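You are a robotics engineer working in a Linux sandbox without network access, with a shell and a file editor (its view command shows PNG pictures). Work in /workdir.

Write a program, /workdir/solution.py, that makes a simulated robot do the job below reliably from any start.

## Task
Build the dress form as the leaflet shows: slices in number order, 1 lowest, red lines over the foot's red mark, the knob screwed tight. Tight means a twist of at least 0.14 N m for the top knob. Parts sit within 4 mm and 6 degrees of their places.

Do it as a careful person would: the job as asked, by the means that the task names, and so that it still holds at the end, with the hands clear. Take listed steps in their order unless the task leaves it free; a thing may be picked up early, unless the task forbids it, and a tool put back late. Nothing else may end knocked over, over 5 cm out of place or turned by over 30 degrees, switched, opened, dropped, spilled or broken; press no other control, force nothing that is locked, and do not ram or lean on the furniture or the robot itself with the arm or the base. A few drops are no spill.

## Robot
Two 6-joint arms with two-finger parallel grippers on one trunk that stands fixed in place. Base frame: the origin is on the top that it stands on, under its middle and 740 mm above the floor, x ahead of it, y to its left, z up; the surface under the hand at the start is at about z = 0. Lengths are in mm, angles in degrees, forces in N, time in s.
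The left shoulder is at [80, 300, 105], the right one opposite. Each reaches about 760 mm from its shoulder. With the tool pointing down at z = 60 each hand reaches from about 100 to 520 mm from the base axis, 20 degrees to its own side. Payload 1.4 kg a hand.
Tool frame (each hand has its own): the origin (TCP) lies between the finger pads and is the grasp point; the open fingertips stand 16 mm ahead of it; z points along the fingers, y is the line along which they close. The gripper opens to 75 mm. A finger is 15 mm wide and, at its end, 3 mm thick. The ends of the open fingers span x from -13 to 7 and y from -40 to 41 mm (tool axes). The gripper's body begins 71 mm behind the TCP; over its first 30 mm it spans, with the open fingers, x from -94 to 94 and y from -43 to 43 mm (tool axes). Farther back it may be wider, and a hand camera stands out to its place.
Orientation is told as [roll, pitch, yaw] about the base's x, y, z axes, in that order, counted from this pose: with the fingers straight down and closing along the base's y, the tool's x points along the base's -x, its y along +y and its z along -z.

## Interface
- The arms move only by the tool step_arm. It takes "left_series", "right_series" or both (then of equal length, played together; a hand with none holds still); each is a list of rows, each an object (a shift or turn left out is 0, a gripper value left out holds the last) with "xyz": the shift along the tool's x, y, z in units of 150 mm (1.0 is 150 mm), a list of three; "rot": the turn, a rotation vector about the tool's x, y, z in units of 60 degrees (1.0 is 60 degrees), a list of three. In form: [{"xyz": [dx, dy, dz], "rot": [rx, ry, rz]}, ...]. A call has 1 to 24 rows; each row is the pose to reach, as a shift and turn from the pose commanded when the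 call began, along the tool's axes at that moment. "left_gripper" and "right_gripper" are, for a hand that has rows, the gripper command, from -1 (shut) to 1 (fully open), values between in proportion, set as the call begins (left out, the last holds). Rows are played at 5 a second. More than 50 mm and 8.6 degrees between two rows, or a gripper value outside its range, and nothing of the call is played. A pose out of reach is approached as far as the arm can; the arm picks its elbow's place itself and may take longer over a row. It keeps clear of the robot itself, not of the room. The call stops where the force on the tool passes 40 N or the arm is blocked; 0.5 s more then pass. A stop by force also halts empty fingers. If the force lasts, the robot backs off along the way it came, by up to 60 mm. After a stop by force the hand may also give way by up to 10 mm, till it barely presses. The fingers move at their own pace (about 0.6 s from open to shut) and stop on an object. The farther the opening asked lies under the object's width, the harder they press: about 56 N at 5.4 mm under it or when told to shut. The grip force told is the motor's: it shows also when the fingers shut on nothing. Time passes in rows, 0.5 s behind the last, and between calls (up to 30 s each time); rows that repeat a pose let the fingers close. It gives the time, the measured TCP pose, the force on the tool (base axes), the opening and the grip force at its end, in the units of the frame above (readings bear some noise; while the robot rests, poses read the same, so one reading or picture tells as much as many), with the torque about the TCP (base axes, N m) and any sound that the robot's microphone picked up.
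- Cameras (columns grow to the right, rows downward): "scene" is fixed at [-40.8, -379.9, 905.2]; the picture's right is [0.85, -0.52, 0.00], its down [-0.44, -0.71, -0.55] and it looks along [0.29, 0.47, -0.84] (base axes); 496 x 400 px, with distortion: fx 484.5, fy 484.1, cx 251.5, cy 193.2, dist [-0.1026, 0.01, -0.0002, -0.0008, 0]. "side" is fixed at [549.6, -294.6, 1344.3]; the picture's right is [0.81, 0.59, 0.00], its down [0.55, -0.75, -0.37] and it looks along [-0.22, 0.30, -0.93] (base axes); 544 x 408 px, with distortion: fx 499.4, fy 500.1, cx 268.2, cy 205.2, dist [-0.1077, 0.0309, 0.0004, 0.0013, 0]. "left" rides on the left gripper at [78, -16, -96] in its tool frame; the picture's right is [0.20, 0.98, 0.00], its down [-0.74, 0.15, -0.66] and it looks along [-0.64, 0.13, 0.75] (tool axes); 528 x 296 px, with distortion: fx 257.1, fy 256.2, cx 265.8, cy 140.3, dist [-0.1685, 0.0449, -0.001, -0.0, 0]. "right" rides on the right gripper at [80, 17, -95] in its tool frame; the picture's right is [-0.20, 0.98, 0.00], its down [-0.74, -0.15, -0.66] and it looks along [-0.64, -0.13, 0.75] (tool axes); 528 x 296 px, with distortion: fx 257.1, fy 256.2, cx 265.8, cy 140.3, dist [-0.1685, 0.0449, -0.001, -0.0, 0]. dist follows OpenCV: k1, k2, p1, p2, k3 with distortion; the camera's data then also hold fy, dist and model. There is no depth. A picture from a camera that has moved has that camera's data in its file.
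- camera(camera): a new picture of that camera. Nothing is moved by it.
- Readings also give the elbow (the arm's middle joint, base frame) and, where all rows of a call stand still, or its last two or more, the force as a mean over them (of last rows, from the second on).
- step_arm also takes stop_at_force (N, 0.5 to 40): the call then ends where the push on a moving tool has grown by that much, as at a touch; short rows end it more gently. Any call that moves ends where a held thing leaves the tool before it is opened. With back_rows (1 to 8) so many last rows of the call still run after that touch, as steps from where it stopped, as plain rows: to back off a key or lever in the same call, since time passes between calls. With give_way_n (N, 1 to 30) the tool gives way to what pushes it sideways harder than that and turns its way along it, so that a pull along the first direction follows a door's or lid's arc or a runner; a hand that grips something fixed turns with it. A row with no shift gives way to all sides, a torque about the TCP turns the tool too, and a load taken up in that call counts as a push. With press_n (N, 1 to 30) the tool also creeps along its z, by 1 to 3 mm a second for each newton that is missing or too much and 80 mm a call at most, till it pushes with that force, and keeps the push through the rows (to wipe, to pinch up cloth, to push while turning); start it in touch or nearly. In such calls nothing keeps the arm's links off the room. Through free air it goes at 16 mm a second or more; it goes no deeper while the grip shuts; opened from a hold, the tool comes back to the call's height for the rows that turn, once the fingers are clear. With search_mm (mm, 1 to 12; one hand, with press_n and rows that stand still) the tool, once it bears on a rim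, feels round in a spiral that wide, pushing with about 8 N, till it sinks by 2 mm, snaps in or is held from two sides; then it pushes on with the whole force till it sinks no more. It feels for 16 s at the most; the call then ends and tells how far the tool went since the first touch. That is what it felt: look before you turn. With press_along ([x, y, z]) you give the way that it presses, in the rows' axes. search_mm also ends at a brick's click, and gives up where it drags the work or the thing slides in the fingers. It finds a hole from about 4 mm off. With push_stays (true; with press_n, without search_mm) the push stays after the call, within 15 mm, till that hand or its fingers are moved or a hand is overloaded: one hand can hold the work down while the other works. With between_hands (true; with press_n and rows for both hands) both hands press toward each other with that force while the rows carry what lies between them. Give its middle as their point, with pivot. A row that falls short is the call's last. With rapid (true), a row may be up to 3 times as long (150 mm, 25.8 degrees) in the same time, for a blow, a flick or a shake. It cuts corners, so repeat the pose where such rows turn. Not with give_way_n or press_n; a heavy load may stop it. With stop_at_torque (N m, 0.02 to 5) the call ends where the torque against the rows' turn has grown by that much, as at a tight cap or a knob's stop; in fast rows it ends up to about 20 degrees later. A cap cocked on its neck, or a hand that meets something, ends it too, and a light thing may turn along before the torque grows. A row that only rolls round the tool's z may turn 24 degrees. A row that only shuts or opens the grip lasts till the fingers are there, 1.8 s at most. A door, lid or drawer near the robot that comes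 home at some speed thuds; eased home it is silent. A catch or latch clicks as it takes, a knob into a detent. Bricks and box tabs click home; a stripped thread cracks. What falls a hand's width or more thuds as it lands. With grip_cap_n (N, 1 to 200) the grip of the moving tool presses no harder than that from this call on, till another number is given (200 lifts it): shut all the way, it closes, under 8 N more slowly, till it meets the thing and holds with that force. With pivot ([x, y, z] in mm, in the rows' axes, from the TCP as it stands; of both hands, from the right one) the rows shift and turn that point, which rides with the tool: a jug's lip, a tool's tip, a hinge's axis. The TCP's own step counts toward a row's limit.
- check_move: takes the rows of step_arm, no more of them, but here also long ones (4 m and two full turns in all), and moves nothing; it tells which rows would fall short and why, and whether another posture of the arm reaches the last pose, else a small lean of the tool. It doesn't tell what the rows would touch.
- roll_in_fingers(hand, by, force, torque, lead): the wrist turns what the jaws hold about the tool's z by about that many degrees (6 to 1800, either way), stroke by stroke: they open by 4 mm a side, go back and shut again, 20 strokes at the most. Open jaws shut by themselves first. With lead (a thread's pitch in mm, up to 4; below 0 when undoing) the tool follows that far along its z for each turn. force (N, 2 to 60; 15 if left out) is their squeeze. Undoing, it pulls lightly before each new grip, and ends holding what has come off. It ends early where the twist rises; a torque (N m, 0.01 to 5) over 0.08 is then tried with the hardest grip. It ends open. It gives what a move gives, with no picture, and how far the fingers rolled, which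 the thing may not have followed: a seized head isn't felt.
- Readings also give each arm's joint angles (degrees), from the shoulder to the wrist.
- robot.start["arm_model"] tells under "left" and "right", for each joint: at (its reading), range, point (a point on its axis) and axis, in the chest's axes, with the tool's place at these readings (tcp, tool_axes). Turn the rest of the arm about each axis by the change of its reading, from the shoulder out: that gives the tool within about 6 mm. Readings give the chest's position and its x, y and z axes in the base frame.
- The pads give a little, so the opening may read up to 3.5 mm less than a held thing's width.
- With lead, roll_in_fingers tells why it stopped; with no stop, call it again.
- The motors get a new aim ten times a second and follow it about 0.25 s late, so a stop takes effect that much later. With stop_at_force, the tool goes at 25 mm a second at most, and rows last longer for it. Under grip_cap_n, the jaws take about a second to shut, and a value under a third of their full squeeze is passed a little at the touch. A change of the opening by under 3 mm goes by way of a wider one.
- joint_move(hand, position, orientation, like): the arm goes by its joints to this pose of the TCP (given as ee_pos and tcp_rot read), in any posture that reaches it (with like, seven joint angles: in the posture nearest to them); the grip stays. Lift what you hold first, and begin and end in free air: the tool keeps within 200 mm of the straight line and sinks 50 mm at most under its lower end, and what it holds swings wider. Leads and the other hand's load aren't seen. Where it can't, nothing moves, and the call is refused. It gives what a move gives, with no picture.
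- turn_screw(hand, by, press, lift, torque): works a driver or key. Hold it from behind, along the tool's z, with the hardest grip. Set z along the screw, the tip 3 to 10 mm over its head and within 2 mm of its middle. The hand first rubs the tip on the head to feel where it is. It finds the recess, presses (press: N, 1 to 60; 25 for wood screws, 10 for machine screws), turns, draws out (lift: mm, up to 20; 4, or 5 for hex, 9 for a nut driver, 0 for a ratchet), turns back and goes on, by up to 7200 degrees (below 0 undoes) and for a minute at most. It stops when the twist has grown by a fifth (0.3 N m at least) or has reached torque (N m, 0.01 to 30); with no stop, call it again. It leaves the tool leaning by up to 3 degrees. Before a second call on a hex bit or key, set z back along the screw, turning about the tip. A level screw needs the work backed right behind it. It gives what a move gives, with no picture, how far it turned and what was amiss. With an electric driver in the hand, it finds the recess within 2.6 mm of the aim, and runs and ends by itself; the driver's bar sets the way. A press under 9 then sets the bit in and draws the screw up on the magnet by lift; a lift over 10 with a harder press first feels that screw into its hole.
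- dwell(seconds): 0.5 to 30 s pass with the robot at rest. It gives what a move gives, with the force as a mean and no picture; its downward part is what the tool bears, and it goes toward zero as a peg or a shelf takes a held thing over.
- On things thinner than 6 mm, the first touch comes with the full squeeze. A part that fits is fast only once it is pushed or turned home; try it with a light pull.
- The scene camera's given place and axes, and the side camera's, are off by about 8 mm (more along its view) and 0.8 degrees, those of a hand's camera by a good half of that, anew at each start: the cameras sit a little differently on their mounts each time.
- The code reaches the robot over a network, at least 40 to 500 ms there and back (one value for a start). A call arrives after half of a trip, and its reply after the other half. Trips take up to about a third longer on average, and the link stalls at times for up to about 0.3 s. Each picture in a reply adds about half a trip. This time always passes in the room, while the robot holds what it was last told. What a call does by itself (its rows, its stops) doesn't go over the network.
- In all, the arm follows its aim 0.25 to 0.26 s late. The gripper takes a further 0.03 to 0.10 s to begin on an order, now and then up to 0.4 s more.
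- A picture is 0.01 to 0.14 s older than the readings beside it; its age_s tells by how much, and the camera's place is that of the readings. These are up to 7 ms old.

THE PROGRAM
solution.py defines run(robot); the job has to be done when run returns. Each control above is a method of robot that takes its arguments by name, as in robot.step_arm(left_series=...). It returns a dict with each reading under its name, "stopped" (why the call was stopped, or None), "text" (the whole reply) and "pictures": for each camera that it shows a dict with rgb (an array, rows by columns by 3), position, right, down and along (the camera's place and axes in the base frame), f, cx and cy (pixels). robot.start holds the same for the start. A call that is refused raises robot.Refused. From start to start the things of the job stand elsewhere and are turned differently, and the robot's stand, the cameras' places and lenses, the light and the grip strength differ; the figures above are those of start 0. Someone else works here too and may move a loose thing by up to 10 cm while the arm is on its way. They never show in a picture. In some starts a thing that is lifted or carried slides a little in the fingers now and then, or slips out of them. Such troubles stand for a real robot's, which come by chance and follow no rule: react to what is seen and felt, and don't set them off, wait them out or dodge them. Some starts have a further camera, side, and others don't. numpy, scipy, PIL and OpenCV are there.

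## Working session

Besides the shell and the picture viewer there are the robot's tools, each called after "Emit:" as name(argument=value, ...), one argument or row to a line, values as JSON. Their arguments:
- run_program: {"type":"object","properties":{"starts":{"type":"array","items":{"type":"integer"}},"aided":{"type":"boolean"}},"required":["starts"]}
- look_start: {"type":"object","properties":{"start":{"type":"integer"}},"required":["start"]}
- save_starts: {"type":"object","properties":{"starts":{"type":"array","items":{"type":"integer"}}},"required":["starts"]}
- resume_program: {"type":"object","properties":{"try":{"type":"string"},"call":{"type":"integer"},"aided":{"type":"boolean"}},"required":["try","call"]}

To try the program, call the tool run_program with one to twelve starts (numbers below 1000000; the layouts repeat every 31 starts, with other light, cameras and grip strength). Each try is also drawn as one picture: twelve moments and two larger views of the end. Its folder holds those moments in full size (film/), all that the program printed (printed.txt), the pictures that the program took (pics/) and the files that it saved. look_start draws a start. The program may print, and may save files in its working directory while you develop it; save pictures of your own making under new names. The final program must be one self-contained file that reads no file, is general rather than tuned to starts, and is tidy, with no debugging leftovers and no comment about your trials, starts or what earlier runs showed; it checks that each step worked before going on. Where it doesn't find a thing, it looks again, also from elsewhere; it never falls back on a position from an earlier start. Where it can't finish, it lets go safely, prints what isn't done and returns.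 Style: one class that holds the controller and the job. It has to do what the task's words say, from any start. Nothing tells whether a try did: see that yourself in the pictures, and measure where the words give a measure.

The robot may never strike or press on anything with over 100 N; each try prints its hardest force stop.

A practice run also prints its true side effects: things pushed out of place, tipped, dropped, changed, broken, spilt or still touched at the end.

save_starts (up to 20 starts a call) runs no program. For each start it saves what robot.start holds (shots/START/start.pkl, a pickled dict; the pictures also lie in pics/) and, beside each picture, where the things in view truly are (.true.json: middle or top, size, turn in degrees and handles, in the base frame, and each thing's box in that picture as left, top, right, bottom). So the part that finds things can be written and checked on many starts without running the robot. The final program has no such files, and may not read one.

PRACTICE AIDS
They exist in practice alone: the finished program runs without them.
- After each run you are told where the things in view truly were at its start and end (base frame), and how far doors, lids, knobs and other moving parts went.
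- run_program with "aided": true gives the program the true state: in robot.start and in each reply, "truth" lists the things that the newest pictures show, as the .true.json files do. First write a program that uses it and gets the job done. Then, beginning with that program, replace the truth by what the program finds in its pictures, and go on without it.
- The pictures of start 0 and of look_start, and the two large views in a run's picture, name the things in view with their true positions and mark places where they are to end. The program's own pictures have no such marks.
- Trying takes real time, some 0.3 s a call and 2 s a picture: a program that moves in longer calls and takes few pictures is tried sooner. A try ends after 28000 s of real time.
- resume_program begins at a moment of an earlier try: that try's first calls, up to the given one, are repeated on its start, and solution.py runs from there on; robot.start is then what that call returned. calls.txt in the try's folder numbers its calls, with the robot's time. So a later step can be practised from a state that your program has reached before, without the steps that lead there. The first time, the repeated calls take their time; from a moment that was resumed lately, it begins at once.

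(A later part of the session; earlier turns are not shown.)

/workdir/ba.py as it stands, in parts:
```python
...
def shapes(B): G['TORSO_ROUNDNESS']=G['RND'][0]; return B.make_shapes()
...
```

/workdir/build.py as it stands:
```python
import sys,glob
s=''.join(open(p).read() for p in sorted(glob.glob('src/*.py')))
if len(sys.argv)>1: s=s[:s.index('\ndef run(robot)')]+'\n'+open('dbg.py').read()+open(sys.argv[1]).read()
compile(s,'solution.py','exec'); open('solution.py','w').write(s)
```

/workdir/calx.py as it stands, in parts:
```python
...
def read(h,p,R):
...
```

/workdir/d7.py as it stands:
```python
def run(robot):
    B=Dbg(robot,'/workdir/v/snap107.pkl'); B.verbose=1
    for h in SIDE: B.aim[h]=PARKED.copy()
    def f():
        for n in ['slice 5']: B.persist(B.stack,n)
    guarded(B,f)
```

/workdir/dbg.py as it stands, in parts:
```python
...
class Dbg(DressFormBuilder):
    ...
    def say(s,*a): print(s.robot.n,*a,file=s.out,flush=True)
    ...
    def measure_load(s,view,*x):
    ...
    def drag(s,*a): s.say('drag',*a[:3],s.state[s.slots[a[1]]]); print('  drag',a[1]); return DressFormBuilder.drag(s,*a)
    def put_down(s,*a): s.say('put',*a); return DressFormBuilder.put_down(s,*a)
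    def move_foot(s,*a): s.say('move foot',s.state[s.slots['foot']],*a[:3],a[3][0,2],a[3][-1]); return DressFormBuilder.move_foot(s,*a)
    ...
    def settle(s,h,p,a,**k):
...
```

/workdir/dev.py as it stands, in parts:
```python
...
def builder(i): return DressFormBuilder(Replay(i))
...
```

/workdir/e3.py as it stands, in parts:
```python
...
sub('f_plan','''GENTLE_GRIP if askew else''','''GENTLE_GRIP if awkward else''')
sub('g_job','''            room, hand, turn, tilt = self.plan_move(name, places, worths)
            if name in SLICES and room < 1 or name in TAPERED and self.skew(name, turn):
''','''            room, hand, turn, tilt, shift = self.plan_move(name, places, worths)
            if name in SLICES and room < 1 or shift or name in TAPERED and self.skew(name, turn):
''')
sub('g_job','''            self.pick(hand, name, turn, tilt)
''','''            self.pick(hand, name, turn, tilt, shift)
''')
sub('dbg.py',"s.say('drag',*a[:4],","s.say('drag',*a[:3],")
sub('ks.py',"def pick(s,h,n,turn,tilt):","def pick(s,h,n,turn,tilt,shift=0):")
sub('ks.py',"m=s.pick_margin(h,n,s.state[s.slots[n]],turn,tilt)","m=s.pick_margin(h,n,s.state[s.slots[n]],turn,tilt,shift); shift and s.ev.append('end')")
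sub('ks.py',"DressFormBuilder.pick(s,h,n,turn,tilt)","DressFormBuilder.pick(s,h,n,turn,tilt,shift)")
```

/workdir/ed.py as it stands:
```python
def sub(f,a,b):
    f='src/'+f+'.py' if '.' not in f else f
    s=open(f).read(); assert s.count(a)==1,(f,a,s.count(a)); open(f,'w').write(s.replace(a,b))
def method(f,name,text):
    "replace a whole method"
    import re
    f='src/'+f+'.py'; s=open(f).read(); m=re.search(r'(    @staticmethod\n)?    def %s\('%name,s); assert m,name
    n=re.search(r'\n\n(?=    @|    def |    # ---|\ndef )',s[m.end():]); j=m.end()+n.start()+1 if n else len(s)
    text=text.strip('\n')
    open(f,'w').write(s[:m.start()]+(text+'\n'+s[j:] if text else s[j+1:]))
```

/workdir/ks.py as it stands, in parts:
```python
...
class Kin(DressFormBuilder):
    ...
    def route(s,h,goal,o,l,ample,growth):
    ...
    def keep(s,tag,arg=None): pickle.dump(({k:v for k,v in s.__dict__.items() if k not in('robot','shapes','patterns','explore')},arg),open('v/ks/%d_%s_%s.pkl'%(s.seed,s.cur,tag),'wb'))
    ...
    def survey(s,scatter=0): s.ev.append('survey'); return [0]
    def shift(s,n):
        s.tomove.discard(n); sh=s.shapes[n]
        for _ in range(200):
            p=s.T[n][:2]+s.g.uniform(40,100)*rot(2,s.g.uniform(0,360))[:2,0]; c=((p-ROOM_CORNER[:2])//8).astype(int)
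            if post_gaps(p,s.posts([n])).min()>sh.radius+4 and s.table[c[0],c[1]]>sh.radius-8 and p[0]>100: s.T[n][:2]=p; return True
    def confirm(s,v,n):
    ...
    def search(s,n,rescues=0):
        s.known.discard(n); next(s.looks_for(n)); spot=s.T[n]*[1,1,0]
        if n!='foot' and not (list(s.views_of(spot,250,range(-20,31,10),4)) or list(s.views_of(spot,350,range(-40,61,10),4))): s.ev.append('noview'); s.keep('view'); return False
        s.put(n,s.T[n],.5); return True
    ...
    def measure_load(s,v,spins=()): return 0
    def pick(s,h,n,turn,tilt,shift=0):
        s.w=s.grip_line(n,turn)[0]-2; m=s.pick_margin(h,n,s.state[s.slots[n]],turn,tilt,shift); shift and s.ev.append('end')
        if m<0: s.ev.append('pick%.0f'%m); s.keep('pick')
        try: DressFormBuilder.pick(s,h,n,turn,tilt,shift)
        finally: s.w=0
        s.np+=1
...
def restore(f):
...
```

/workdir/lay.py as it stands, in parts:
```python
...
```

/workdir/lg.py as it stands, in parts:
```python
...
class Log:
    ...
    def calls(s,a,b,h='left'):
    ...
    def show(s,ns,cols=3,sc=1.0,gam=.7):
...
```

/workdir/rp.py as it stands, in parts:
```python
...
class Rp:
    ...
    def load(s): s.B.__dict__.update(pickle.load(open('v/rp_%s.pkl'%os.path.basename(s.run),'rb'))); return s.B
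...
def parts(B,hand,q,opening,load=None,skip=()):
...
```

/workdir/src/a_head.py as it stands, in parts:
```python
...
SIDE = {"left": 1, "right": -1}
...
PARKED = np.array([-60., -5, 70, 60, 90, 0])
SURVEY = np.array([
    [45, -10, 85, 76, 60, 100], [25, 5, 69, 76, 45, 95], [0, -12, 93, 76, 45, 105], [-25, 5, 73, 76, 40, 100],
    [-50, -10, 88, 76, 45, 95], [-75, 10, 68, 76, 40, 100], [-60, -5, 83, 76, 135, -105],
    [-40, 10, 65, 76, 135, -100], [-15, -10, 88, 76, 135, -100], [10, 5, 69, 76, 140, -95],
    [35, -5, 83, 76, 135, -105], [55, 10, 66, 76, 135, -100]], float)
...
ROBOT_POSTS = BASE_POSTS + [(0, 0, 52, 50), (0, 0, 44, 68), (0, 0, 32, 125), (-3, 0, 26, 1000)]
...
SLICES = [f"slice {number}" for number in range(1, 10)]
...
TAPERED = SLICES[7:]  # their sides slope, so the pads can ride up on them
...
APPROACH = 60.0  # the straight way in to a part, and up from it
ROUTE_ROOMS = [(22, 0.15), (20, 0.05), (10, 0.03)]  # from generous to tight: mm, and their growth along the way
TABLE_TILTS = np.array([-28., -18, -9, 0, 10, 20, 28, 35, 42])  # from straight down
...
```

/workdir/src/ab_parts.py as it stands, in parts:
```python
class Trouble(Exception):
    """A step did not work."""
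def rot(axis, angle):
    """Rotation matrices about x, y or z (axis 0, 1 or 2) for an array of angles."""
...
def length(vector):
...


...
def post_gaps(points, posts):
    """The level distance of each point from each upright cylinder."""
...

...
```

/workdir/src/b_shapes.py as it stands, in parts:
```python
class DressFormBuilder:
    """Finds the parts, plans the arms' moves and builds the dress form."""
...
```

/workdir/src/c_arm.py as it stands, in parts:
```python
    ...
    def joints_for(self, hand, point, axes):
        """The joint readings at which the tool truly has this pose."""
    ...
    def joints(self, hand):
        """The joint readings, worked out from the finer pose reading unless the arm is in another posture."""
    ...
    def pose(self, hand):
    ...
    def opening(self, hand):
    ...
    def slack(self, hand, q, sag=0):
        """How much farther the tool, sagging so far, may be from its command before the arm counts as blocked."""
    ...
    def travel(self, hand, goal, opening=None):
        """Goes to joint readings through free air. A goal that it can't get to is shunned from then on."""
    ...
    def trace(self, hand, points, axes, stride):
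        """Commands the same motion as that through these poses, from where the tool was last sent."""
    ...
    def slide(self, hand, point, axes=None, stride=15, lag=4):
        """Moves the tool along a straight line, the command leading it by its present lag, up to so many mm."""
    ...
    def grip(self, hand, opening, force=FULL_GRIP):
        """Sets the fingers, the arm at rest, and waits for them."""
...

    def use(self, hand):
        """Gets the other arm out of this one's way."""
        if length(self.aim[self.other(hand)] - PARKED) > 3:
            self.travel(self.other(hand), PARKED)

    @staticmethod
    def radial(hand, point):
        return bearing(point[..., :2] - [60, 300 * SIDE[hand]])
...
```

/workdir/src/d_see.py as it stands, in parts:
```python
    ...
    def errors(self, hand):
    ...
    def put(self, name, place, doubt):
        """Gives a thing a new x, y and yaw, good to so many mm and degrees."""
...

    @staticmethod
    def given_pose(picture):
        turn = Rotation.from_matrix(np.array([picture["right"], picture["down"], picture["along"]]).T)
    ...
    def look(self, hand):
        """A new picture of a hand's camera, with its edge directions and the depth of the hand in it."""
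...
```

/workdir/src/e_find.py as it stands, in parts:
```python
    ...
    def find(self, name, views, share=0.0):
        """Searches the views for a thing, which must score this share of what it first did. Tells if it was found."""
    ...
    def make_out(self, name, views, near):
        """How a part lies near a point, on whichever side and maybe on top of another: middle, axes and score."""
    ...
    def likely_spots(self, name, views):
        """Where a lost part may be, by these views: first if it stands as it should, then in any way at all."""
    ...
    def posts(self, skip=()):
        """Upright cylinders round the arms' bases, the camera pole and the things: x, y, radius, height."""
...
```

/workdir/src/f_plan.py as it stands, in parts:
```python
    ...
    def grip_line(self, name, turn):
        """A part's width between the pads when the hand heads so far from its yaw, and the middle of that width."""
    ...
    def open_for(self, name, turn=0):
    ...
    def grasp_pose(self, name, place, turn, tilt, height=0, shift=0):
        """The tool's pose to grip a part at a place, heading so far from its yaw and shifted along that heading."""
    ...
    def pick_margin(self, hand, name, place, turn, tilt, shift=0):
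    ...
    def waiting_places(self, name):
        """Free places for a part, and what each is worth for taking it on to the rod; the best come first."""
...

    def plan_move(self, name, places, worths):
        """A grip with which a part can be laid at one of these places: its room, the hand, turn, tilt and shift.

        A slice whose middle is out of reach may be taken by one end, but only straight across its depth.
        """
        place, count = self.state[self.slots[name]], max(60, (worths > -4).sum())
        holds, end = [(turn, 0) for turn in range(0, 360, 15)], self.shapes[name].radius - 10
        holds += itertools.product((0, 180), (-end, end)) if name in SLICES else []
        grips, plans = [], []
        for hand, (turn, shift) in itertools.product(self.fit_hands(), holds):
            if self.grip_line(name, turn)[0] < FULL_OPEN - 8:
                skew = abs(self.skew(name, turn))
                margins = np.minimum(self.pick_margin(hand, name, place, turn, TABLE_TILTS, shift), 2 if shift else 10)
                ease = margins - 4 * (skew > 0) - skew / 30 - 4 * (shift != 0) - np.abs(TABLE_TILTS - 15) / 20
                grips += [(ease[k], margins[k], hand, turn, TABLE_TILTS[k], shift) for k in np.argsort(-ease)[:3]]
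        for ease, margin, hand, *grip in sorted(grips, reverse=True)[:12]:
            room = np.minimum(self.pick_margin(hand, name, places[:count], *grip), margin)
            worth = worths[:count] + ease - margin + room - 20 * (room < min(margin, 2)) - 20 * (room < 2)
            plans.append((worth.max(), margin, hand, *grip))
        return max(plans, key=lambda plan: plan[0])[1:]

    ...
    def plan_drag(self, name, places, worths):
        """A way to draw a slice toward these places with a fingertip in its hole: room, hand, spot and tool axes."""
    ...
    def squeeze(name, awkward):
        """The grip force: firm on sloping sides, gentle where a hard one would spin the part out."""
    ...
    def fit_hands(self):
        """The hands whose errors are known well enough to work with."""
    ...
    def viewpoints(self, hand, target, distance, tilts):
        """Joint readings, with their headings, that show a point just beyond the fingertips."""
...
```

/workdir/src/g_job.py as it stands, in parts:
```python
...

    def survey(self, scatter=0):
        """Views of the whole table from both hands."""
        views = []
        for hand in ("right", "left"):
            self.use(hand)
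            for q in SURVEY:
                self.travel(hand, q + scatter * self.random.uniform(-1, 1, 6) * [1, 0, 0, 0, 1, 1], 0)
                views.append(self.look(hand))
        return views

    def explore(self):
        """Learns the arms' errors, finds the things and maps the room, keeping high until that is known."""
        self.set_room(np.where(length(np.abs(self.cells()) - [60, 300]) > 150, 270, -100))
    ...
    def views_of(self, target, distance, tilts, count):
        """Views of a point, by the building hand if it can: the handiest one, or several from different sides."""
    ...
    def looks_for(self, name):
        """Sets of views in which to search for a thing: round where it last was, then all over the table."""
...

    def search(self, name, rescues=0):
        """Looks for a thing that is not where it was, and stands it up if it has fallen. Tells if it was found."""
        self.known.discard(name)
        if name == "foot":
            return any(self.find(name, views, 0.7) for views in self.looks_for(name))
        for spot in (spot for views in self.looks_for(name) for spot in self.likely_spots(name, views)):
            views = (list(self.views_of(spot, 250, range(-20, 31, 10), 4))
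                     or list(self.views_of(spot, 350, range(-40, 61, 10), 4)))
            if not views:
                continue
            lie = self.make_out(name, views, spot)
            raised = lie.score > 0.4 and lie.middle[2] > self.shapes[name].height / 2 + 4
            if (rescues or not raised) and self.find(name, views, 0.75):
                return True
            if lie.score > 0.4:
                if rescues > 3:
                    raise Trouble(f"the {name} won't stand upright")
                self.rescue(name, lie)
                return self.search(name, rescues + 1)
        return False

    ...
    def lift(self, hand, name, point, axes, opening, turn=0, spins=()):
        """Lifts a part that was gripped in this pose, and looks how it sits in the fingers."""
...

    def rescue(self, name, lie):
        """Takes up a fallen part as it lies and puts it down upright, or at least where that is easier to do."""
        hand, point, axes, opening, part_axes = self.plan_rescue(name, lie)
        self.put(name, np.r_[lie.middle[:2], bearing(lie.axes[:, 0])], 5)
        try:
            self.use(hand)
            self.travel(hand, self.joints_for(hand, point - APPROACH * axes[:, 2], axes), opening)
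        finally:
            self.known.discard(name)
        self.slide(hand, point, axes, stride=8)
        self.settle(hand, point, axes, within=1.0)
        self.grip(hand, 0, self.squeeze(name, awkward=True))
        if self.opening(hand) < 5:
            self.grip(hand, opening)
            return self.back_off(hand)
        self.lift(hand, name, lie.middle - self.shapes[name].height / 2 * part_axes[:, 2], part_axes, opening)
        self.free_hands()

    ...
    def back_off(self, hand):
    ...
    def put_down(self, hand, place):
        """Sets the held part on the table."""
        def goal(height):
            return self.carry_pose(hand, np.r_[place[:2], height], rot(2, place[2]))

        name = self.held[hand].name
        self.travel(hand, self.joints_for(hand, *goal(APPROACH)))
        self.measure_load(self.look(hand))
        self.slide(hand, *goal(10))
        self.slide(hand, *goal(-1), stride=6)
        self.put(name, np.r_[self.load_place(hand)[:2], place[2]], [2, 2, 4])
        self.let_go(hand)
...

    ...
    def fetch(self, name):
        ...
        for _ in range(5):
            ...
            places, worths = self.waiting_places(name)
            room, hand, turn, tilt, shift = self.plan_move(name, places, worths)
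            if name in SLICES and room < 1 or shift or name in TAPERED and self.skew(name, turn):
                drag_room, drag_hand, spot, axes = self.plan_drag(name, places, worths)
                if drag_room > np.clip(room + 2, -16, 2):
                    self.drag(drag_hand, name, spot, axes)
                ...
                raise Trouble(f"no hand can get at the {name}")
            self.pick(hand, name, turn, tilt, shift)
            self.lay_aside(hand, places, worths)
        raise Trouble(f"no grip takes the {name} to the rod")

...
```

```bash
cd /workdir && grep -v -E "   see" runs/043_start107/detail.txt | head -30; cat > t.py <<'E'
from lg import *
L=Log('043_start107'); ns=sorted(L.L); print(ns); L.show(ns[:6],3,.85); L.calls(316,334,'right')
for n in ns[:6]: print(n,L.L[n]['truth']['slice 5'])
E
python3 t.py
```

```text
315 ===== slice 5
315 pick right slice 5 0 -9.0 21.461738848315456 [  91. -204.   31.]
321    settle 1 0.8
324 put right [ 180.  -204.   291.5]
326 put right [ 172.  -180.   290.3]
328 put right [ 164.  -172.   302.4]
330 put right [ 172.  -164.   307.8]
332 put right [ 188.  -212.   287.1]
334 put right [340.  -52.  293.3]
336 put right [ 172.  -180.   301.3]
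338 put right [244.  108.  326.6]
[317, 319, 324, 326, 328, 330, 332, 334, 336, 338, 340]
316 step_ {'gripper': 0.65} t 712.4 [118.7, -186.3, 75.0] [-0.8, 7.6, 28.9] F [0.5, -0.3, -0.3] w 62.1 
317 cam
318 step_ {} t 714.9 [109.6, -190.1, 44.2] [-1.3, 8.3, 29.0] F [-0.2, -1.0, -0.6] w 62.1 
319 cam
320 step_ {} t 717.5 [106.4, -192.8, 18.5] [-0.8, 8.1, 29.2] F [-0.2, -0.7, 0.3] w 62.1 
321 step_ {} t 718.8 [106.7, -192.7, 17.4] [-0.8, 8.1, 29.1] F [0.2, 1.2, 1.2] w 62.1 
322 step_ {'gripper': -1.0, 'grip_cap_n': 20} t 722.2 [106.6, -192.9, 17.3] [-1.1, 8.2, 29.0] F [0.0, 0.7, 1.7] w 40.3 
323 step_ {} t 724.3 [112.5, -189.7, 74.5] [-1.0, 6.7, 29.1] F [-0.1, 0.9, -2.1] w 39.1 
324 cam
325 step_ {} t 732.0 [186.9, -223.0, 75.6] [-1.0, 7.2, -70.4] F [0.5, 0.7, 0.2] w 39.1 
326 cam
327 step_ {} t 736.1 [180.5, -199.2, 75.7] [-0.3, 7.2, -71.5] F [1.9, -0.7, 1.9] w 39.1 
328 cam
329 step_ {} t 739.6 [174.5, -189.6, 74.5] [-0.7, 7.6, -59.8] F [-1.3, -1.1, -0.4] w 39.1 
330 cam
331 step_ {} t 742.8 [185.0, -179.3, 75.1] [-0.8, 7.6, -54.7] F [-1.6, -1.1, -1.2] w 39.1 
332 cam
333 step_ {} t 746.3 [194.2, -231.4, 75.9] [-0.6, 7.2, -74.7] F [-0.7, 1.1, -1.2] w 39.1 
334 cam
317 {'name': 'number five slice', 'centre': [91.0, -204.0, 9.0], 'size': [63.0, 44.0, 17.0], 'yaw': 31.0, 'tilt': 0, 'foot_top_z': [0.0, 17.0]}
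319 {'name': 'number five slice', 'centre': [91.0, -204.0, 9.0], 'size': [63.0, 44.0, 17.0], 'yaw': 31.0, 'tilt': 0, 'foot_top_z': [0.0, 17.0]}
324 {'name': 'number five slice', 'centre': [101.0, -198.0, 52.0], 'size': [63.0, 44.0, 17.0], 'yaw': 49.0, 'tilt': 83, 'foot_top_z': [19.0, 85.0]}
326 {'name': 'number five slice', 'centre': [180.0, -208.0, 55.0], 'size': [63.0, 44.0, 17.0], 'yaw': -51.0, 'tilt': 82, 'foot_top_z': [21.0, 88.0]}
328 {'name': 'number five slice', 'centre': [174.0, -186.0, 54.0], 'size': [63.0, 44.0, 17.0], 'yaw': -54.0, 'tilt': 82, 'foot_top_z': [21.0, 88.0]}
330 {'name': 'number five slice', 'centre': [166.0, -178.0, 53.0], 'size': [63.0, 44.0, 17.0], 'yaw': -41.0, 'tilt': 82, 'foot_top_z': [20.0, 87.0]}
```

View /workdir/v/a.png

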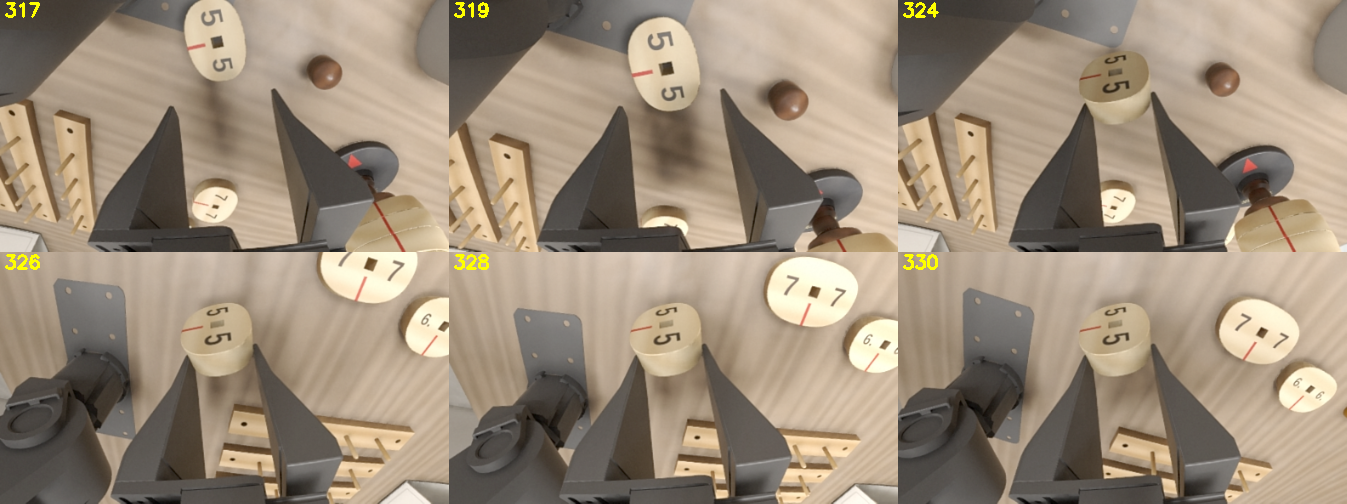

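```bash
cd /workdir && cat > e4.py <<'E'
from ed import *
import re
old=open('v/src_039/f_plan.py').read()
m=re.search(r'    def plan_move\(.*?\n\n(?=    def scrapes)',old,re.S)
method('f_plan','plan_move',m.group(0))
sub('f_plan','''    @staticmethod
    def lean_cost(''','''    def plan_pull(self, name):
        """A straight grip on one end of a slice, to pull it toward that end: room, hand, turn, tilt and shift."""
        place, end, plans = self.state[self.slots[name]], self.shapes[name].radius - 10, []
        for hand, turn, side in itertools.product(self.fit_hands(), (0, 180), (-1, 1)):
            room = np.minimum(*(self.pick_margin(hand, name, place, turn, TABLE_TILTS, side * shift)
                                for shift in (end, end + PULL)))
            plans.append((room.max(), hand, turn, TABLE_TILTS[np.argmax(room)], side * end))
        return max(plans)

    @staticmethod
    def lean_cost(''')
sub('a_head','''ROUTE_ROOMS =''','''PULL = 40.0  # how far a slice is pulled by its end when its middle is out of reach
ROUTE_ROOMS =''')
method('g_job','pick','''    def take_hold(self, hand, name, turn, tilt, shift=0):
        """Grips a part on the table. Gives the angles by which it may have spun as the fingers shut."""
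        def goal(back):
            point, axes = self.grasp_pose(name, self.state[self.slots[name]], turn, tilt, shift=shift)
            return point - back * axes[:, 2], axes

        self.use(hand)
        self.travel(hand, self.joints_for(hand, *goal(APPROACH)), self.open_for(name, turn))
        self.confirm(self.look(hand), name)
        self.slide(hand, *goal(28))
        self.confirm(self.look(hand), name)
        self.slide(hand, *goal(0), stride=8)
        self.settle(hand, *goal(0), within=1.0)
        skew = self.skew(name, turn)
        awkward = bool(skew or shift)
        self.grip(hand, 0, self.squeeze(name, awkward))
        # A slice that is gripped askew may spin toward its narrowest width.
        spins = np.linspace(0, skew, int(abs(skew) / 10) + 1)
        spins = spins[np.abs(self.opening(hand) + 2 - self.grip_line(name, turn - spins)[0]) < 5 + 3 * awkward]
        if not len(spins):
            self.grip(hand, self.open_for(name, turn))
            self.slide(hand, *goal(APPROACH))
            self.known.discard(name)
            raise Trouble(f"the fingers missed the {name}")
        return spins

    def pick(self, hand, name, turn, tilt):
        """Takes a part up from the table."""
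        spins = self.take_hold(hand, name, turn, tilt)
        self.lift(hand, name, *self.place(name), self.open_for(name, turn), turn, spins)
''')
sub('g_job','''    def rescue(self, name, lie):''','''    def pull(self, name, hand, turn, tilt, shift):
        """Pulls a slice along the table by one end; lifted with such a grip, it would swing down."""
        self.take_hold(hand, name, turn, tilt, shift)
        (point, axes), place = self.pose(hand), self.state[self.slots[name]]
        way = np.linspace(0, rot(2, place[2] + turn) @ [np.sign(shift) * PULL, 0, 0], 6)
        try:
            self.trace(hand, point + way, axes, 10)
        finally:
            self.put(name, place + (self.pose(hand)[0] - point) * [1, 1, 0], [2, 2, 4])
            self.grip(hand, self.open_for(name, turn))
        self.back_off(hand)
        self.confirm(self.look(hand), name)

    def rescue(self, name, lie):''')
sub('g_job','''        self.travel(hand, self.joints_for(hand, *goal(APPROACH)))
        self.measure_load(self.look(hand))
        self.slide(hand, *goal(10))''','''        self.travel(hand, self.joints_for(hand, *goal(APPROACH)))
        # A part that can't be made out is set down all the same, and looked for afterwards.
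        with contextlib.suppress(Trouble):
            self.measure_load(self.look(hand))
        self.slide(hand, *goal(10))''')
sub('g_job','''            room, hand, turn, tilt, shift = self.plan_move(name, places, worths)
            if name in SLICES and room < 1 or shift or name in TAPERED and self.skew(name, turn):
                drag_room, drag_hand, spot, axes = self.plan_drag(name, places, worths)
''','''            room, hand, turn, tilt = self.plan_move(name, places, worths)
            if name in SLICES and room < 1 or name in TAPERED and self.skew(name, turn):
                drag_room, drag_hand, spot, axes = self.plan_drag(name, places, worths)
                pull_room, *pull = self.plan_pull(name)
                if max(room, drag_room, -16) < min(pull_room - 2, 0):
                    self.pull(name, *pull)
                    continue
''')
sub('g_job','''            self.pick(hand, name, turn, tilt, shift)
''','''            self.pick(hand, name, turn, tilt)
''')
sub('dbg.py',"    def put_down(s,*a)","    def pull(s,*a): s.say('pull',*a,s.state[s.slots[a[0]]]); print('  pull',a[0]); return DressFormBuilder.pull(s,*a)\n    def put_down(s,*a)")
sub('ks.py',"def pick(s,h,n,turn,tilt,shift=0):","def pull(s,n,h,turn,tilt,shift):\n        s.w=s.grip_line(n,turn)[0]-2; s.ev.append('pull')\n        try: DressFormBuilder.pull(s,n,h,turn,tilt,shift)\n        finally: s.w=0\n        s.T[n]=s.state[s.slots[n]].copy()\n    def pick(s,h,n,turn,tilt):")
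sub('ks.py',"m=s.pick_margin(h,n,s.state[s.slots[n]],turn,tilt,shift); shift and s.ev.append('end')","m=s.pick_margin(h,n,s.state[s.slots[n]],turn,tilt)")
sub('ks.py',"DressFormBuilder.pick(s,h,n,turn,tilt,shift)","DressFormBuilder.pick(s,h,n,turn,tilt)")
E
python3 e4.py && diff v/src_039/f_plan.py src/f_plan.py; python3 build.py d7.py; sed -n 1,140p src/d_see.py
```

```text
17,18c17,18
<     def grasp_pose(self, name, place, turn, tilt, height=0):
<         """The tool's pose to grip a part at a place, heading so many degrees from the part's yaw."""
---
>     def grasp_pose(self, name, place, turn, tilt, height=0, shift=0):
>         """The tool's pose to grip a part at a place, heading so far from its yaw and shifted along that heading."""
21c21
<         offset = np.stack([np.full(yaw.shape, -2.5), self.grip_line(name, turn)[1],
---
>         offset = np.stack([np.full(yaw.shape, shift - 2.5), self.grip_line(name, turn)[1],
31,32c31,33
<     def pick_margin(self, hand, name, place, turn, tilt):
<         return self.table_margin(hand, name, *self.grasp_pose(name, place, turn, tilt), self.open_for(name, turn))
---
>     def pick_margin(self, hand, name, place, turn, tilt, shift=0):
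>         point, axes = self.grasp_pose(name, place, turn, tilt, shift=shift)
>         return self.table_margin(hand, name, point, axes, self.open_for(name, turn))
115c116,117
<             room = self.table_margin(hand, name, points, axes, 0).min(0)
---
>             room = np.minimum(self.table_margin(hand, name, points, axes, 0).min(0),
>                               self.margin(hand, self.look_points(points[0], axes), axes[:, None], ROD_OPENING, [name]))
125a128,141
>     def look_points(point, axes):
>         """Where the tool stops to look, the fingers still open, on its way to hooking a slice at this point."""
>         return (point + 8 * UP)[..., None, :] - axes[..., None, :, 2] * [[APPROACH], [20]]
> 
>     def plan_pull(self, name):
>         """A straight grip on one end of a slice, to pull it toward that end: room, hand, turn, tilt and shift."""
>         place, end, plans = self.state[self.slots[name]], self.shapes[name].radius - 10, []
>         for hand, turn, side in itertools.product(self.fit_hands(), (0, 180), (-1, 1)):
>             room = np.minimum(*(self.pick_margin(hand, name, place, turn, TABLE_TILTS, side * shift)
>                                 for shift in (end, end + PULL)))
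>             plans.append((room.max(), hand, turn, TABLE_TILTS[np.argmax(room)], side * end))
>         return max(plans)
> 
>     @staticmethod
183c199
<     def squeeze(name, askew):
---
>     def squeeze(name, awkward):
185c201
<         return FIRM_GRIP if name in TAPERED else GENTLE_GRIP if askew else FULL_GRIP
---
>         return FIRM_GRIP if name in TAPERED else GENTLE_GRIP if awkward else FULL_GRIP

    # ---------------------------------------------------------------- the filter

    def start_filter(self):
        """The state holds both arms' errors, then x, y and yaw of each thing."""
        count = len(ARM_ERRORS)
        self.slots = {hand: np.arange(count) + count * k for k, hand in enumerate(SIDE)}
        self.slots.update({name: np.arange(3) + 2 * count + 3 * k for k, name in enumerate(THINGS)})
        self.state = np.zeros(2 * count + 3 * len(THINGS))
        self.spread = np.eye(len(self.state))
        self.mount, self.posture = {}, {}
        for hand in SIDE:
            point, axes = self.read_pose(hand)
            place, turn = self.given_pose(self.reading["pictures"][hand])
            self.mount[hand] = (place - point) @ axes, axes.T @ turn
            self.posture[hand] = self.joints(hand)
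            # The readings are about right near the rest pose, so the base's shift offsets the joints' there.
            q = self.nominal_joints(hand, np.array([400, 300 * SIDE[hand], 120]), FINGERS_DOWN)
            mix = np.diag(ARM_ERRORS)
            mix[12:15, :6] = (self.chain(hand, q)[0] - self.chain(hand, q + np.diag(ARM_ERRORS[:6]))[0]).T
            self.spread[np.ix_(self.slots[hand], self.slots[hand])] = mix @ mix.T

    def errors(self, hand):
        return self.state[self.slots[hand]]

    def place(self, name):
        """Where a thing's base is, and its axes."""
        x, y, yaw = self.state[self.slots[name]]
        return np.array([x, y, 0]), rot(2, yaw)

    def put(self, name, place, doubt):
        """Gives a thing a new x, y and yaw, good to so many mm and degrees."""
        slots = self.slots[name]
        self.state[slots] = place
        self.spread[slots] = self.spread[:, slots] = 0
        self.spread[slots, slots] = np.square(doubt)
        self.known.add(name)

    def lose(self, name, near):
        """Notes that a thing has to be looked for, first round this point."""
        self.state[self.slots[name][:2]] = near[:2]
        self.known.discard(name)

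    def unsettle(self, name, doubt):
        """Allows for a thing having shifted and turned by about so many mm and degrees."""
        self.spread[self.slots[name], self.slots[name]] += np.square(doubt)

    def fade(self, hand, q):
        """Forgets the errors that held only near the arm's last posture."""
        slots = self.slots[hand][-6:]
        kept = np.exp(-length(q - self.posture[hand]) / 40)
        self.posture[hand] = q
        self.state[slots] *= kept
        self.spread[slots] *= kept
        self.spread[:, slots] *= kept
        self.spread[slots, slots] += (1 - kept ** 2) * ARM_ERRORS[-6:] ** 2

    def camera_mount(self, hand, errors=None):
        errors = self.errors(hand) if errors is None else errors
        place, turn = self.mount[hand]
        return place + errors[..., 6:9], from_rotvec(errors[..., 9:12]) @ turn

    def camera_pose(self, view, errors=None):
        point, axes = self.true_chain(view.hand, view.q, errors, view.way)[:2]
        place, turn = self.camera_mount(view.hand, errors)
        return point + apply(axes, place), axes @ turn

    def relative(self, view, name):
        """Pose of a thing or of the tool in the camera's frame, and how it changes with the state."""
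        on_foot = name in ["tool", "rod"] + self.stacked
        slots = np.r_[self.slots[view.hand], self.slots["foot" if on_foot else name]]
        states = self.state[slots] + 1e-3 * np.eye(len(slots) + 1, len(slots), -1)
        if name == "tool":
            camera, turn = self.camera_mount(view.hand, states[:, :-3])
            points, axes = apply(inverse(turn), -camera), inverse(turn)
        else:
            height = ROD_TOP if name == "rod" else self.seat(name) if on_foot else 0
            camera, turn = self.camera_pose(view, states[:, :-3])
            points = apply(inverse(turn), states[:, -3:] * [1, 1, 0] + height * UP - camera)
            axes = inverse(turn) @ rot(2, states[:, -1])
        jacobian = np.zeros((6, len(self.state)))
        jacobian[:, slots] = 1e3 * np.c_[points[1:] - points[0], to_rotvec(axes[1:] @ axes[0].T)].T
        return points[0], axes[0], jacobian

    def learn(self, jacobian, found, floor):
        """Kalman update with a fit's information; floor is the spread that no count of edges can beat."""
        shared = self.spread @ jacobian.T
        gain = shared @ np.linalg.inv(np.eye(6) + found.information @ (jacobian @ shared + floor))
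        self.state += gain @ found.pull
        self.spread -= gain @ found.information @ shared.T
        self.spread = (self.spread + self.spread.T) / 2

    # ---------------------------------------------------------------- pictures

    @staticmethod
    def given_pose(picture):
        turn = Rotation.from_matrix(np.array([picture["right"], picture["down"], picture["along"]]).T)
        return np.array(picture["position"], float), turn.as_matrix()

    @staticmethod
    def project(view, points):
        """Pixels of points in the camera's frame; those far out of sight land far outside the picture."""
        lens = view.picture
        k1, k2, p1, p2, k3 = lens["dist"]
        x, y = np.moveaxis(np.clip(points[..., :2] / np.maximum(points[..., 2:], 1), -2, 2), -1, 0)
        r = x * x + y * y
        bend = 1 + np.minimum(r, 2.2) * (k1 + np.minimum(r, 2.2) * (k2 + r * k3))
        return np.stack([lens["f"] * (x * bend + 2 * p1 * x * y + p2 * (r + 2 * x * x)) + lens["cx"],
                         lens["fy"] * (y * bend + p1 * (r + 2 * y * y) + 2 * p2 * x * y) + lens["cy"]], -1)

    @staticmethod
    def sample(image, pixels, outside=0):
        grid = pixels.reshape(-1, pixels.shape[-2], 2).astype(np.float32)
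        values = cv2.remap(image, grid, None, cv2.INTER_LINEAR, borderValue=(outside,) * 4)
        return values.reshape(pixels.shape[:-1] + image.shape[2:])

    def look(self, hand):
        """A new picture of a hand's camera, with its edge directions and the depth of the hand in it."""
        picture = self.robot.camera(camera=hand)["pictures"][hand]
        place, turn = self.given_pose(picture)
        axes = turn @ self.mount[hand][1].T
        view = SimpleNamespace(hand=hand, picture=picture, way=self.way[hand].copy(), opening=self.opening(hand),
                               q=self.nominal_joints(hand, place - axes @ self.mount[hand][0], axes),
                               light=picture["rgb"].astype(np.float32) / 255)
        tone = cv2.GaussianBlur(np.log(view.light + 0.08), (0, 0), 0.7)
        dy, dx = np.gradient(tone, axis=(0, 1))
        power = (dx * dx + dy * dy).mean(-1) + 0.018 ** 2
        view.directions = np.dstack([(dx * dx - dy * dy).mean(-1) / power, 2 * (dx * dy).mean(-1) / power,
                                     dx.mean(-1) / np.sqrt(power), dy.mean(-1) / np.sqrt(power)])
        view.hand_depth = np.full(power.shape, 1e4, np.float32)
        view.hand_depth[-62:, 85:450] = 1
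        point, axes, _ = self.relative(view, "tool")
        self.draw(view, view.hand_depth, self.fingers(view.opening), point, axes)
        view.finger_depth, held = view.hand_depth.copy(), self.held[hand]
        if held:
            self.draw(view, view.hand_depth, self.shapes[held.name], held.point, held.axes)
        return view

    def fingers(self, opening):
        """Both fingers as one shape."""
```

Emit:
resume_program(
  try="040_start107",
  call=315,
  aided=true,
)

```text
start 107: the program ran to its end; ended at 826 s after 65 calls; force stops 0; side effects: none; picture: runs/044_start107/film.png
truly, at the start (base frame, mm): dress form foot middle [186.0, 4.0, 125.0], turned -42.0 degrees; turned stem middle [492.0, 144.0, 16.0], turned -70.0 degrees; hem plate middle [344.0, 194.0, 5.0], turned -24.0 degrees; number one slice middle [329.0, -69.0, 9.0], turned -2.0 degrees; number two slice middle [453.0, 241.0, 9.0], turned 115.0 degrees; number three slice middle [169.0, 134.0, 9.0], turned 176.0 degrees; number four slice middle [171.0, 218.0, 9.0], turned -169.0 degrees; number five slice middle [175.0, -162.0, 9.0], turned 38.0 degrees; number six slice middle [374.0, -178.0, 9.0], turned -5.0 degrees; number seven slice middle [281.0, -148.0, 9.0], turned 0.0 degrees; number eight slice middle [477.0, -76.0, 9.0], turned 61.0 degrees; number nine slice middle [332.0, 51.0, 9.0], turned -13.0 degrees; pale neck middle [485.0, 47.0, 9.0], turned -137.0 degrees; brass collar middle [484.0, -180.0, 5.0], turned -36.0 degrees; top knob middle [85.0, -112.0, 14.0], turned -139.0 degrees; peg rail middle [330.0, -326.0, 22.0], turned 0.0 degrees
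truly, at the end (base frame, mm): dress form foot middle [186.0, 4.0, 125.0], turned -42.0 degrees; turned stem middle [187.0, 4.0, 36.0], turned -121.0 degrees; hem plate middle [187.0, 4.0, 56.0], turned -74.0 degrees; number one slice middle [187.0, 5.0, 69.0], turned -41.0 degrees; number two slice middle [187.0, 5.0, 86.0], turned -41.0 degrees; number three slice middle [186.0, 5.0, 103.0], turned -42.0 degrees; number four slice middle [186.0, 4.0, 120.0], turned -42.0 degrees; number five slice middle [185.0, 3.0, 137.0], turned -41.0 degrees; number six slice middle [374.0, -178.0, 9.0], turned -5.0 degrees; number seven slice middle [281.0, -148.0, 9.0], turned 0.0 degrees; number eight slice middle [477.0, -76.0, 9.0], turned 61.0 degrees; number nine slice middle [332.0, 51.0, 9.0], turned -13.0 degrees; pale neck middle [485.0, 47.0, 9.0], turned -137.0 degrees; brass collar middle [484.0, -180.0, 5.0], turned -36.0 degrees; top knob middle [85.0, -112.0, 14.0], turned -139.0 degrees; reel stand base middle [310.0, -640.0, 9.0], turned -90.0 degrees
  pull slice 5
picks/blocks  sl5:2/2 calls 380 t 825.2 twists []
```

```bash
cd /workdir && python3 - <<'E'
from ed import *
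sub('ks.py',"""            if post_gaps(p,s.posts([n])).min()>sh.radius+4 and s.table[c[0],c[1]]>sh.radius-8 and p[0]>100: s.T[n][:2]=p; return True""",
"""            G=post_gaps(p,s.posts([n])); k=len(ROBOT_POSTS)
            if n!='foot' and _<120:
                if -10<G[:k].min()<20 and G[k:].min()>sh.radius+4 and p[0]>70 and length(np.abs(p)-[60,300])>100 and length(p)>52+sh.radius: s.T[n][:2]=p; s.ev.append('near%.0f'%G[:k].min()); return True
            elif G.min()>sh.radius+4 and s.table[c[0],c[1]]>sh.radius-8 and p[0]>100: s.T[n][:2]=p; return True""")
E
(timeout 500 python3 ks.py 100 120 2 > v/k0.txt 2>&1 &) ; timeout 500 python3 ks.py 101 120 2 > v/k1.txt 2>&1; sleep 20; cat v/k0.txt v/k1.txt | cut -c1-900
```

```text
100 L13 l 14 56s  | slice2 drag | slice9 drag drag | fit_knob arc84
102 L16 l 14 69s  | slice2 drag | slice5 near17 | fit_knob pick-3 arc84
104 L18 l 4 86s  | stem pick-3 | slice3 near-9 <no hand can get at the slice 3> <no hand can get at the slice 3> <no hand can get at the slice 3> <no hand can get at the slice 3> <no hand can get at the slice 3> <no hand can get at the slice 3> <no hand can get at the slice 3> <no hand can get at the slice 3> FAIL
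106 L1 l 6 90s  | stem pick-1 | slice5 near-2 pick-12 guard:slide/take_hold <the right arm was stopped> pick-15 guard:slide/take_hold <the right arm was stopped> <no hand can get at the slice 5> <no hand can get at the slice 5> <no hand can get at the slice 5> <no hand can get at the slice 5> <no hand can get at the slice 5> <no hand can get at the slice 5> FAIL
108 L7 l 5 29s  | slice3 near13 | slice4 astray:travel/use astray:travel/use astray:travel/use <the left arm found no free way> astray:travel/use astray:travel/use astray:travel/use <the left arm found no free way> astray:travel/use astray:travel/use astray:travel/use <the left arm found no free way> astray:travel/use astray:travel/use astray:travel/use <the left arm found no free way> astray:travel/use astray:travel/use astray:travel/use <the left arm found no free way> astray:travel/use astray:travel/use astray:travel/use <the left arm found no free way> astray:travel/use astray:travel/use astray:travel/use <the left arm found no free way> astray:travel/use astray:travel/use astray:travel/use <the left arm found no free way> FAIL
110 L19 l 14 56s  | slice2 drag | slice7 near20 | fit_knob arc84
112 L22 l 14 80s  | slice9 near11 noroute22 noroute22 noroute20 | fit_knob arc70
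101 L15 r 14 77s  | stem pick-1 | slice9 near16 drag | fit_knob arc84
103 L17 l 14 74s  | slice7 near-2 pull | slice9 drag near-1 pull | fit_knob arc84
105 L20 r 14 65s  | fit_knob arc84
107 L3 l 14 53s  | neck near12 pick-7 | collar pick-4 | fit_knob arc84
109 L14 l 14 83s  | slice4 near16 | fit_knob near18 pick-2 guard:slide/take_hold <the right arm was stopped> pick-2 arc84
111 L21 r 14 109s  | slice4 near-8 drag-6 guard:slide/drag <the right arm was stopped> drag-7 guard:slide/drag <the right arm was stopped> drag-9 guard:slide/drag <the right arm was stopped> pick-11 guard:slide/take_hold <the left arm was stopped> drag-10 | slice7 near8 | fit_knob arc70
113 L25 r 3 20s  | slice2 drag near1 noview <the slice 2 is not to be found> noview <the slice 2 is not to be found> noview <the slice 2 is not to be found> noview <the slice 2 is not to be found> noview <the slice 2 is not to be found> noview <the slice 2 is not to be found> noview <the slice 2 is not to be found> noview <the slice 2 is not to be found> FAIL
```

```bash
cd /workdir && ls v/ks | grep -E "^(104|106|108|113)_" ; cat > t.py <<'E'
from ks import *
from rp import parts
B,_=restore('v/ks/108_slice4_fail.pkl'); h='left'
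print(B.errors(h)[:18],B.joints(h),B.slack(h,B.joints(h)),B.slack(h,PARKED),B.builder)
print(parts(B,h,B.joints(h),60)); r=B.route(h,PARKED,60,None,22,.15); print(r)
P=np.vstack([np.linspace(a,b,10) for a,b in zip([B.joints(h)]+r,r)]); print(B.slack(h,P))
for f,n in (('104_slice3','slice 3'),('106_slice5','slice 5'),('113_slice2','slice 2')):
    B,_=restore('v/ks/%s_fail.pkl'%f); B.snags={h:[] for h in SIDE}; B.put(n,B.T[n],1); print(f,B.T[n],B.T['foot'],B.builder)
    pl,w=B.waiting_places(n); print(B.plan_move(n,pl,w),B.plan_drag(n,pl,w)[:3],B.plan_pull(n))
    for h in SIDE: print(h,[len(B.viewpoints(h,B.T[n]*[1,1,0],d,t)[0]) for d,t in((250,range(-20,31,10)),(350,range(-40,61,10)),(450,range(-40,71,10)))],B.errors(h)[:18])
E
python3 t.py
```

```text
104_slice3_fail.pkl
104_stem_pick.pkl
106_slice5_fail.pkl
106_slice5_pick.pkl
106_stem_pick.pkl
108_slice4_fail.pkl
113_slice2_fail.pkl
113_slice2_view.pkl
[ 1.64 -0.63  0.79  7.   -1.94  3.59  6.49  8.87  0.07  0.01 -0.4   0.51 40.31 21.59 -2.81 -0.02  1.85  0.01] [-54.2   -6.84  74.39  60.    90.59   2.23] -2.2227921004307234 -6.0583116802529275 left
table 112 post 226(b56,[177.  79.  31.  17.]) room 68(b56) self 124(b30) out 211 slack -18
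[array([-60.,  -5.,  70.,  60.,  90.,   0.])]
[-2.22 -2.66 -3.09 -3.52 -3.95 -4.37 -4.8  -5.22 -5.64 -6.06]
104_slice3 [ 83.34 192.29   8.28] [202.95  56.06 -44.63] left
(np.float64(-74.97267382010128), 'left', 330, np.float64(0.0)) (np.float64(-19.584631162991492), 'left', array([100., 108.,   0.])) (np.float64(-35.89951047232952), 'left', 0, np.float64(0.0), np.float64(31.231017173585883))
left [0, 0, 0] [-0.36 -0.36  0.61  2.17  0.71  2.51 -7.42 -1.76 -0.55  0.18 -0.25  0.3   7.28 -7.06 -1.61  0.54 -0.3   0.01]
right [8, 6, 18] [-0.19  0.99 -1.04  3.05  1.26 -0.62  0.97 -0.44  3.77 -0.75 -0.28  0.62  7.25 -0.15 -1.03  0.94 -0.53 -0.01]
106_slice5 [  88.48 -187.6   193.2 ] [244.1   40.24 -39.67] left
(np.float64(-11.899999999999935), 'right', 225, np.float64(0.0)) (np.float64(-22.748778911818285), 'right', array([ 164., -164.,    0.])) (np.float64(-25.6896121702555), 'left', 180, np.float64(-9.0), np.float64(21.461738848315456))
left [11, 9, 13] [ 0.51 -0.03  0.85  2.44 -1.44  1.22 -3.84 -3.65  0.33 -0.24 -0.88 -0.14 12.99  4.86  3.81 -0.08  0.66 -0.01]
right [0, 0, 0] [  0.75  -1.55  -1.35   1.2    2.14   1.68   0.97  -2.96  -4.94  -0.26  -0.03  -0.06   2.41   1.27 -10.26  -0.09  -0.19   0.  ]
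113_slice2 [111.81 387.95   0.29] [270.95  75.22 261.97] right
(np.float64(-46.138419243886965), 'left', 15, np.float64(-9.0)) (np.float64(-19.0), 'left', array([372., 276.,   0.])) (np.float64(-4.333333333333333), 'left', 0, np.float64(-9.0), np.float64(33.132373989241074))
left [0, 0, 0] [-0.38  0.72  0.07  4.5  -1.76  1.84 -8.44  2.5  -2.83  0.02 -1.41 -0.47 22.42 -1.53  1.96  0.63  0.32 -0.  ]
right [0, 0, 7] [-1.07  0.9   1.84 -0.72  6.72  0.07 -1.7  -3.36 -6.19  0.12 -0.95  0.46 10.13 24.18 13.08 -0.14  1.09  0.01]
```

```bash
cd /workdir && cat > t.py <<'E'
from dev import *
B=builder(0); prior=B.spread.copy(); out={}
Q=np.vstack([SURVEY,PARKED])
for f in sorted(glob.glob('runs/*/snap_set_foot*')):
    i=int(f.split('start')[1].split('/')[0]); st=pickle.load(open(f,'rb'))['vars']['state']
    if len(st)!=len(B.state): continue
    B.state=st
    for h in SIDE: out[i,h]=(56-B.slack(h,Q),B.errors(h)[:6].copy())
M=np.array([v[0].max() for v in out.values()]); print(len(M),np.sort(M)[::-1][:15],np.median(M))
for k in sorted(out,key=lambda k:-out[k][0].max())[:4]: print(k,out[k][0].round(),out[k][1])
E=np.array([v[1] for v in out.values()]); print('sd',E.std(0),'max',np.abs(E).max(0))
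g=np.random.default_rng(0); R=[]
for sc in (.7,.85,1):
    R=[]
    for _ in range(1500):
        e=g.multivariate_normal(np.zeros(42),prior[:42,:42])*sc; B.state[:42]=0; B.state[:18]=e[:18]; R.append(56-B.slack('left',Q))
    R=np.array(R); print(sc,np.median(R.max(1)),(R.max(1)>60).mean(),(R[:,-1]>60).mean())
E
python3 t.py
```

```text
90 [52.75 52.13 29.54 28.63 28.22 27.29 25.52 24.55 23.71 23.69 22.69 21.81 21.8  21.66 21.5 ] 15.40023975775679
(12, 'right') [34. 25. 20. 24. 32. 41. 44. 40. 33. 33. 33. 36. 53.] [ 0.38 -0.05  0.55  7.5  -1.55 -1.09]
(105, 'right') [34. 26. 21. 25. 31. 40. 43. 40. 34. 34. 34. 38. 52.] [ 0.23  0.13  0.54  7.32 -1.64 -1.08]
(33, 'left') [19. 13. 13. 16. 22. 27. 22. 17. 13. 12. 17. 21. 30.] [-0.03 -0.16  0.05 -5.23 -0.09 -0.4 ]
(2, 'left') [17. 12. 10. 14. 20. 26. 22. 16. 11. 10. 15. 21. 29.] [ 0.01  0.09  0.2  -5.46 -0.05 -0.61]
sd [0.34 0.24 0.19 2.38 1.41 2.52] max [1.03 0.96 0.85 7.5  3.22 6.22]
0.7 18.65277893784354 0.0 0.0
0.85 23.321387854333942 0.0 0.0
1 27.50264241826575 0.008666666666666666 0.004666666666666667
```

```bash
cd /workdir && cat > e5.py <<'E'
from ed import *
method('c_arm','use','''    def use(self, hand):
        """Gets the other arm out of this one's way, swung as far aside as its errors allow."""
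        other, poses = self.other(hand), np.linspace(PARKED, PARKED + [30, 0, 0, 0, 0, 0], 4)
        goal = poses[np.argmax(np.minimum(self.slack(other, poses), 0))]
        if length(self.aim[other] - goal) > 3:
            self.travel(other, goal)
''')
method('g_job','survey','''    def survey(self, scatter=0):
        """Views of the whole table from both hands. An arm that falls short of a pose looks from where it got to."""
        views = []
        for hand in ("right", "left"):
            with contextlib.suppress(Trouble):
                self.use(hand)
            for q in SURVEY:
                with contextlib.suppress(Trouble):
                    self.travel(hand, q + scatter * self.random.uniform(-1, 1, 6) * [1, 0, 0, 0, 1, 1], 0)
                views.append(self.look(hand))
        return views
''')
method('g_job','search','''    def search(self, name, rescues=0):
        """Looks for a thing that is not where it was, and stands it up if it has fallen. Tells if it was found."""
        self.known.discard(name)
        if name == "foot":
            return any(self.find(name, views, 0.7) for views in self.looks_for(name))
        for overview in self.looks_for(name):
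            for spot in self.likely_spots(name, overview):
                views = (list(self.views_of(spot, 250, range(-20, 31, 10), 4))
                         or list(self.views_of(spot, 350, range(-40, 61, 10), 4)) or overview)
                lie = self.make_out(name, views, spot)
                raised = lie.score > 0.4 and lie.middle[2] > self.shapes[name].height / 2 + 4
                if (rescues or not raised) and self.find(name, views, 0.75):
                    return True
                if lie.score > 0.4:
                    if rescues > 3:
                        raise Trouble(f"the {name} won't stand upright")
                    self.rescue(name, lie)
                    return self.search(name, rescues + 1)
        return False
''')
sub('ks.py',"s.ev.append('noview'); s.keep('view'); return False","s.ev.append('noview')")
E
python3 e5.py; (timeout 300 python3 ks.py 108 109 > v/k0.txt 2>&1 &) ; timeout 300 python3 ks.py 113 114 > v/k1.txt 2>&1; sleep 25; cat v/k0.txt v/k1.txt | cut -c1-700
```

```text
108 L7 l 14 71s  | slice3 near13 | slice9 drag | fit_knob arc84
113 L25 r 14 88s  | slice2 drag near1 noview pull pick-4 | slice6 drag | slice7 near4 pull | slice9 drag | fit_knob arc84
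```

```bash
cd /workdir && pkill -f ks.py; python3 build.py && awk 'length>120' solution.py | wc -l && python3 -m pyflakes solution.py 2>&1 | head; python3 -c "import solution" && cp solution.py v/solution_045.py && rm -rf v/src_045 && cp -r src v/src_045
```

```text
0
python3.13: No module named pyflakes
```

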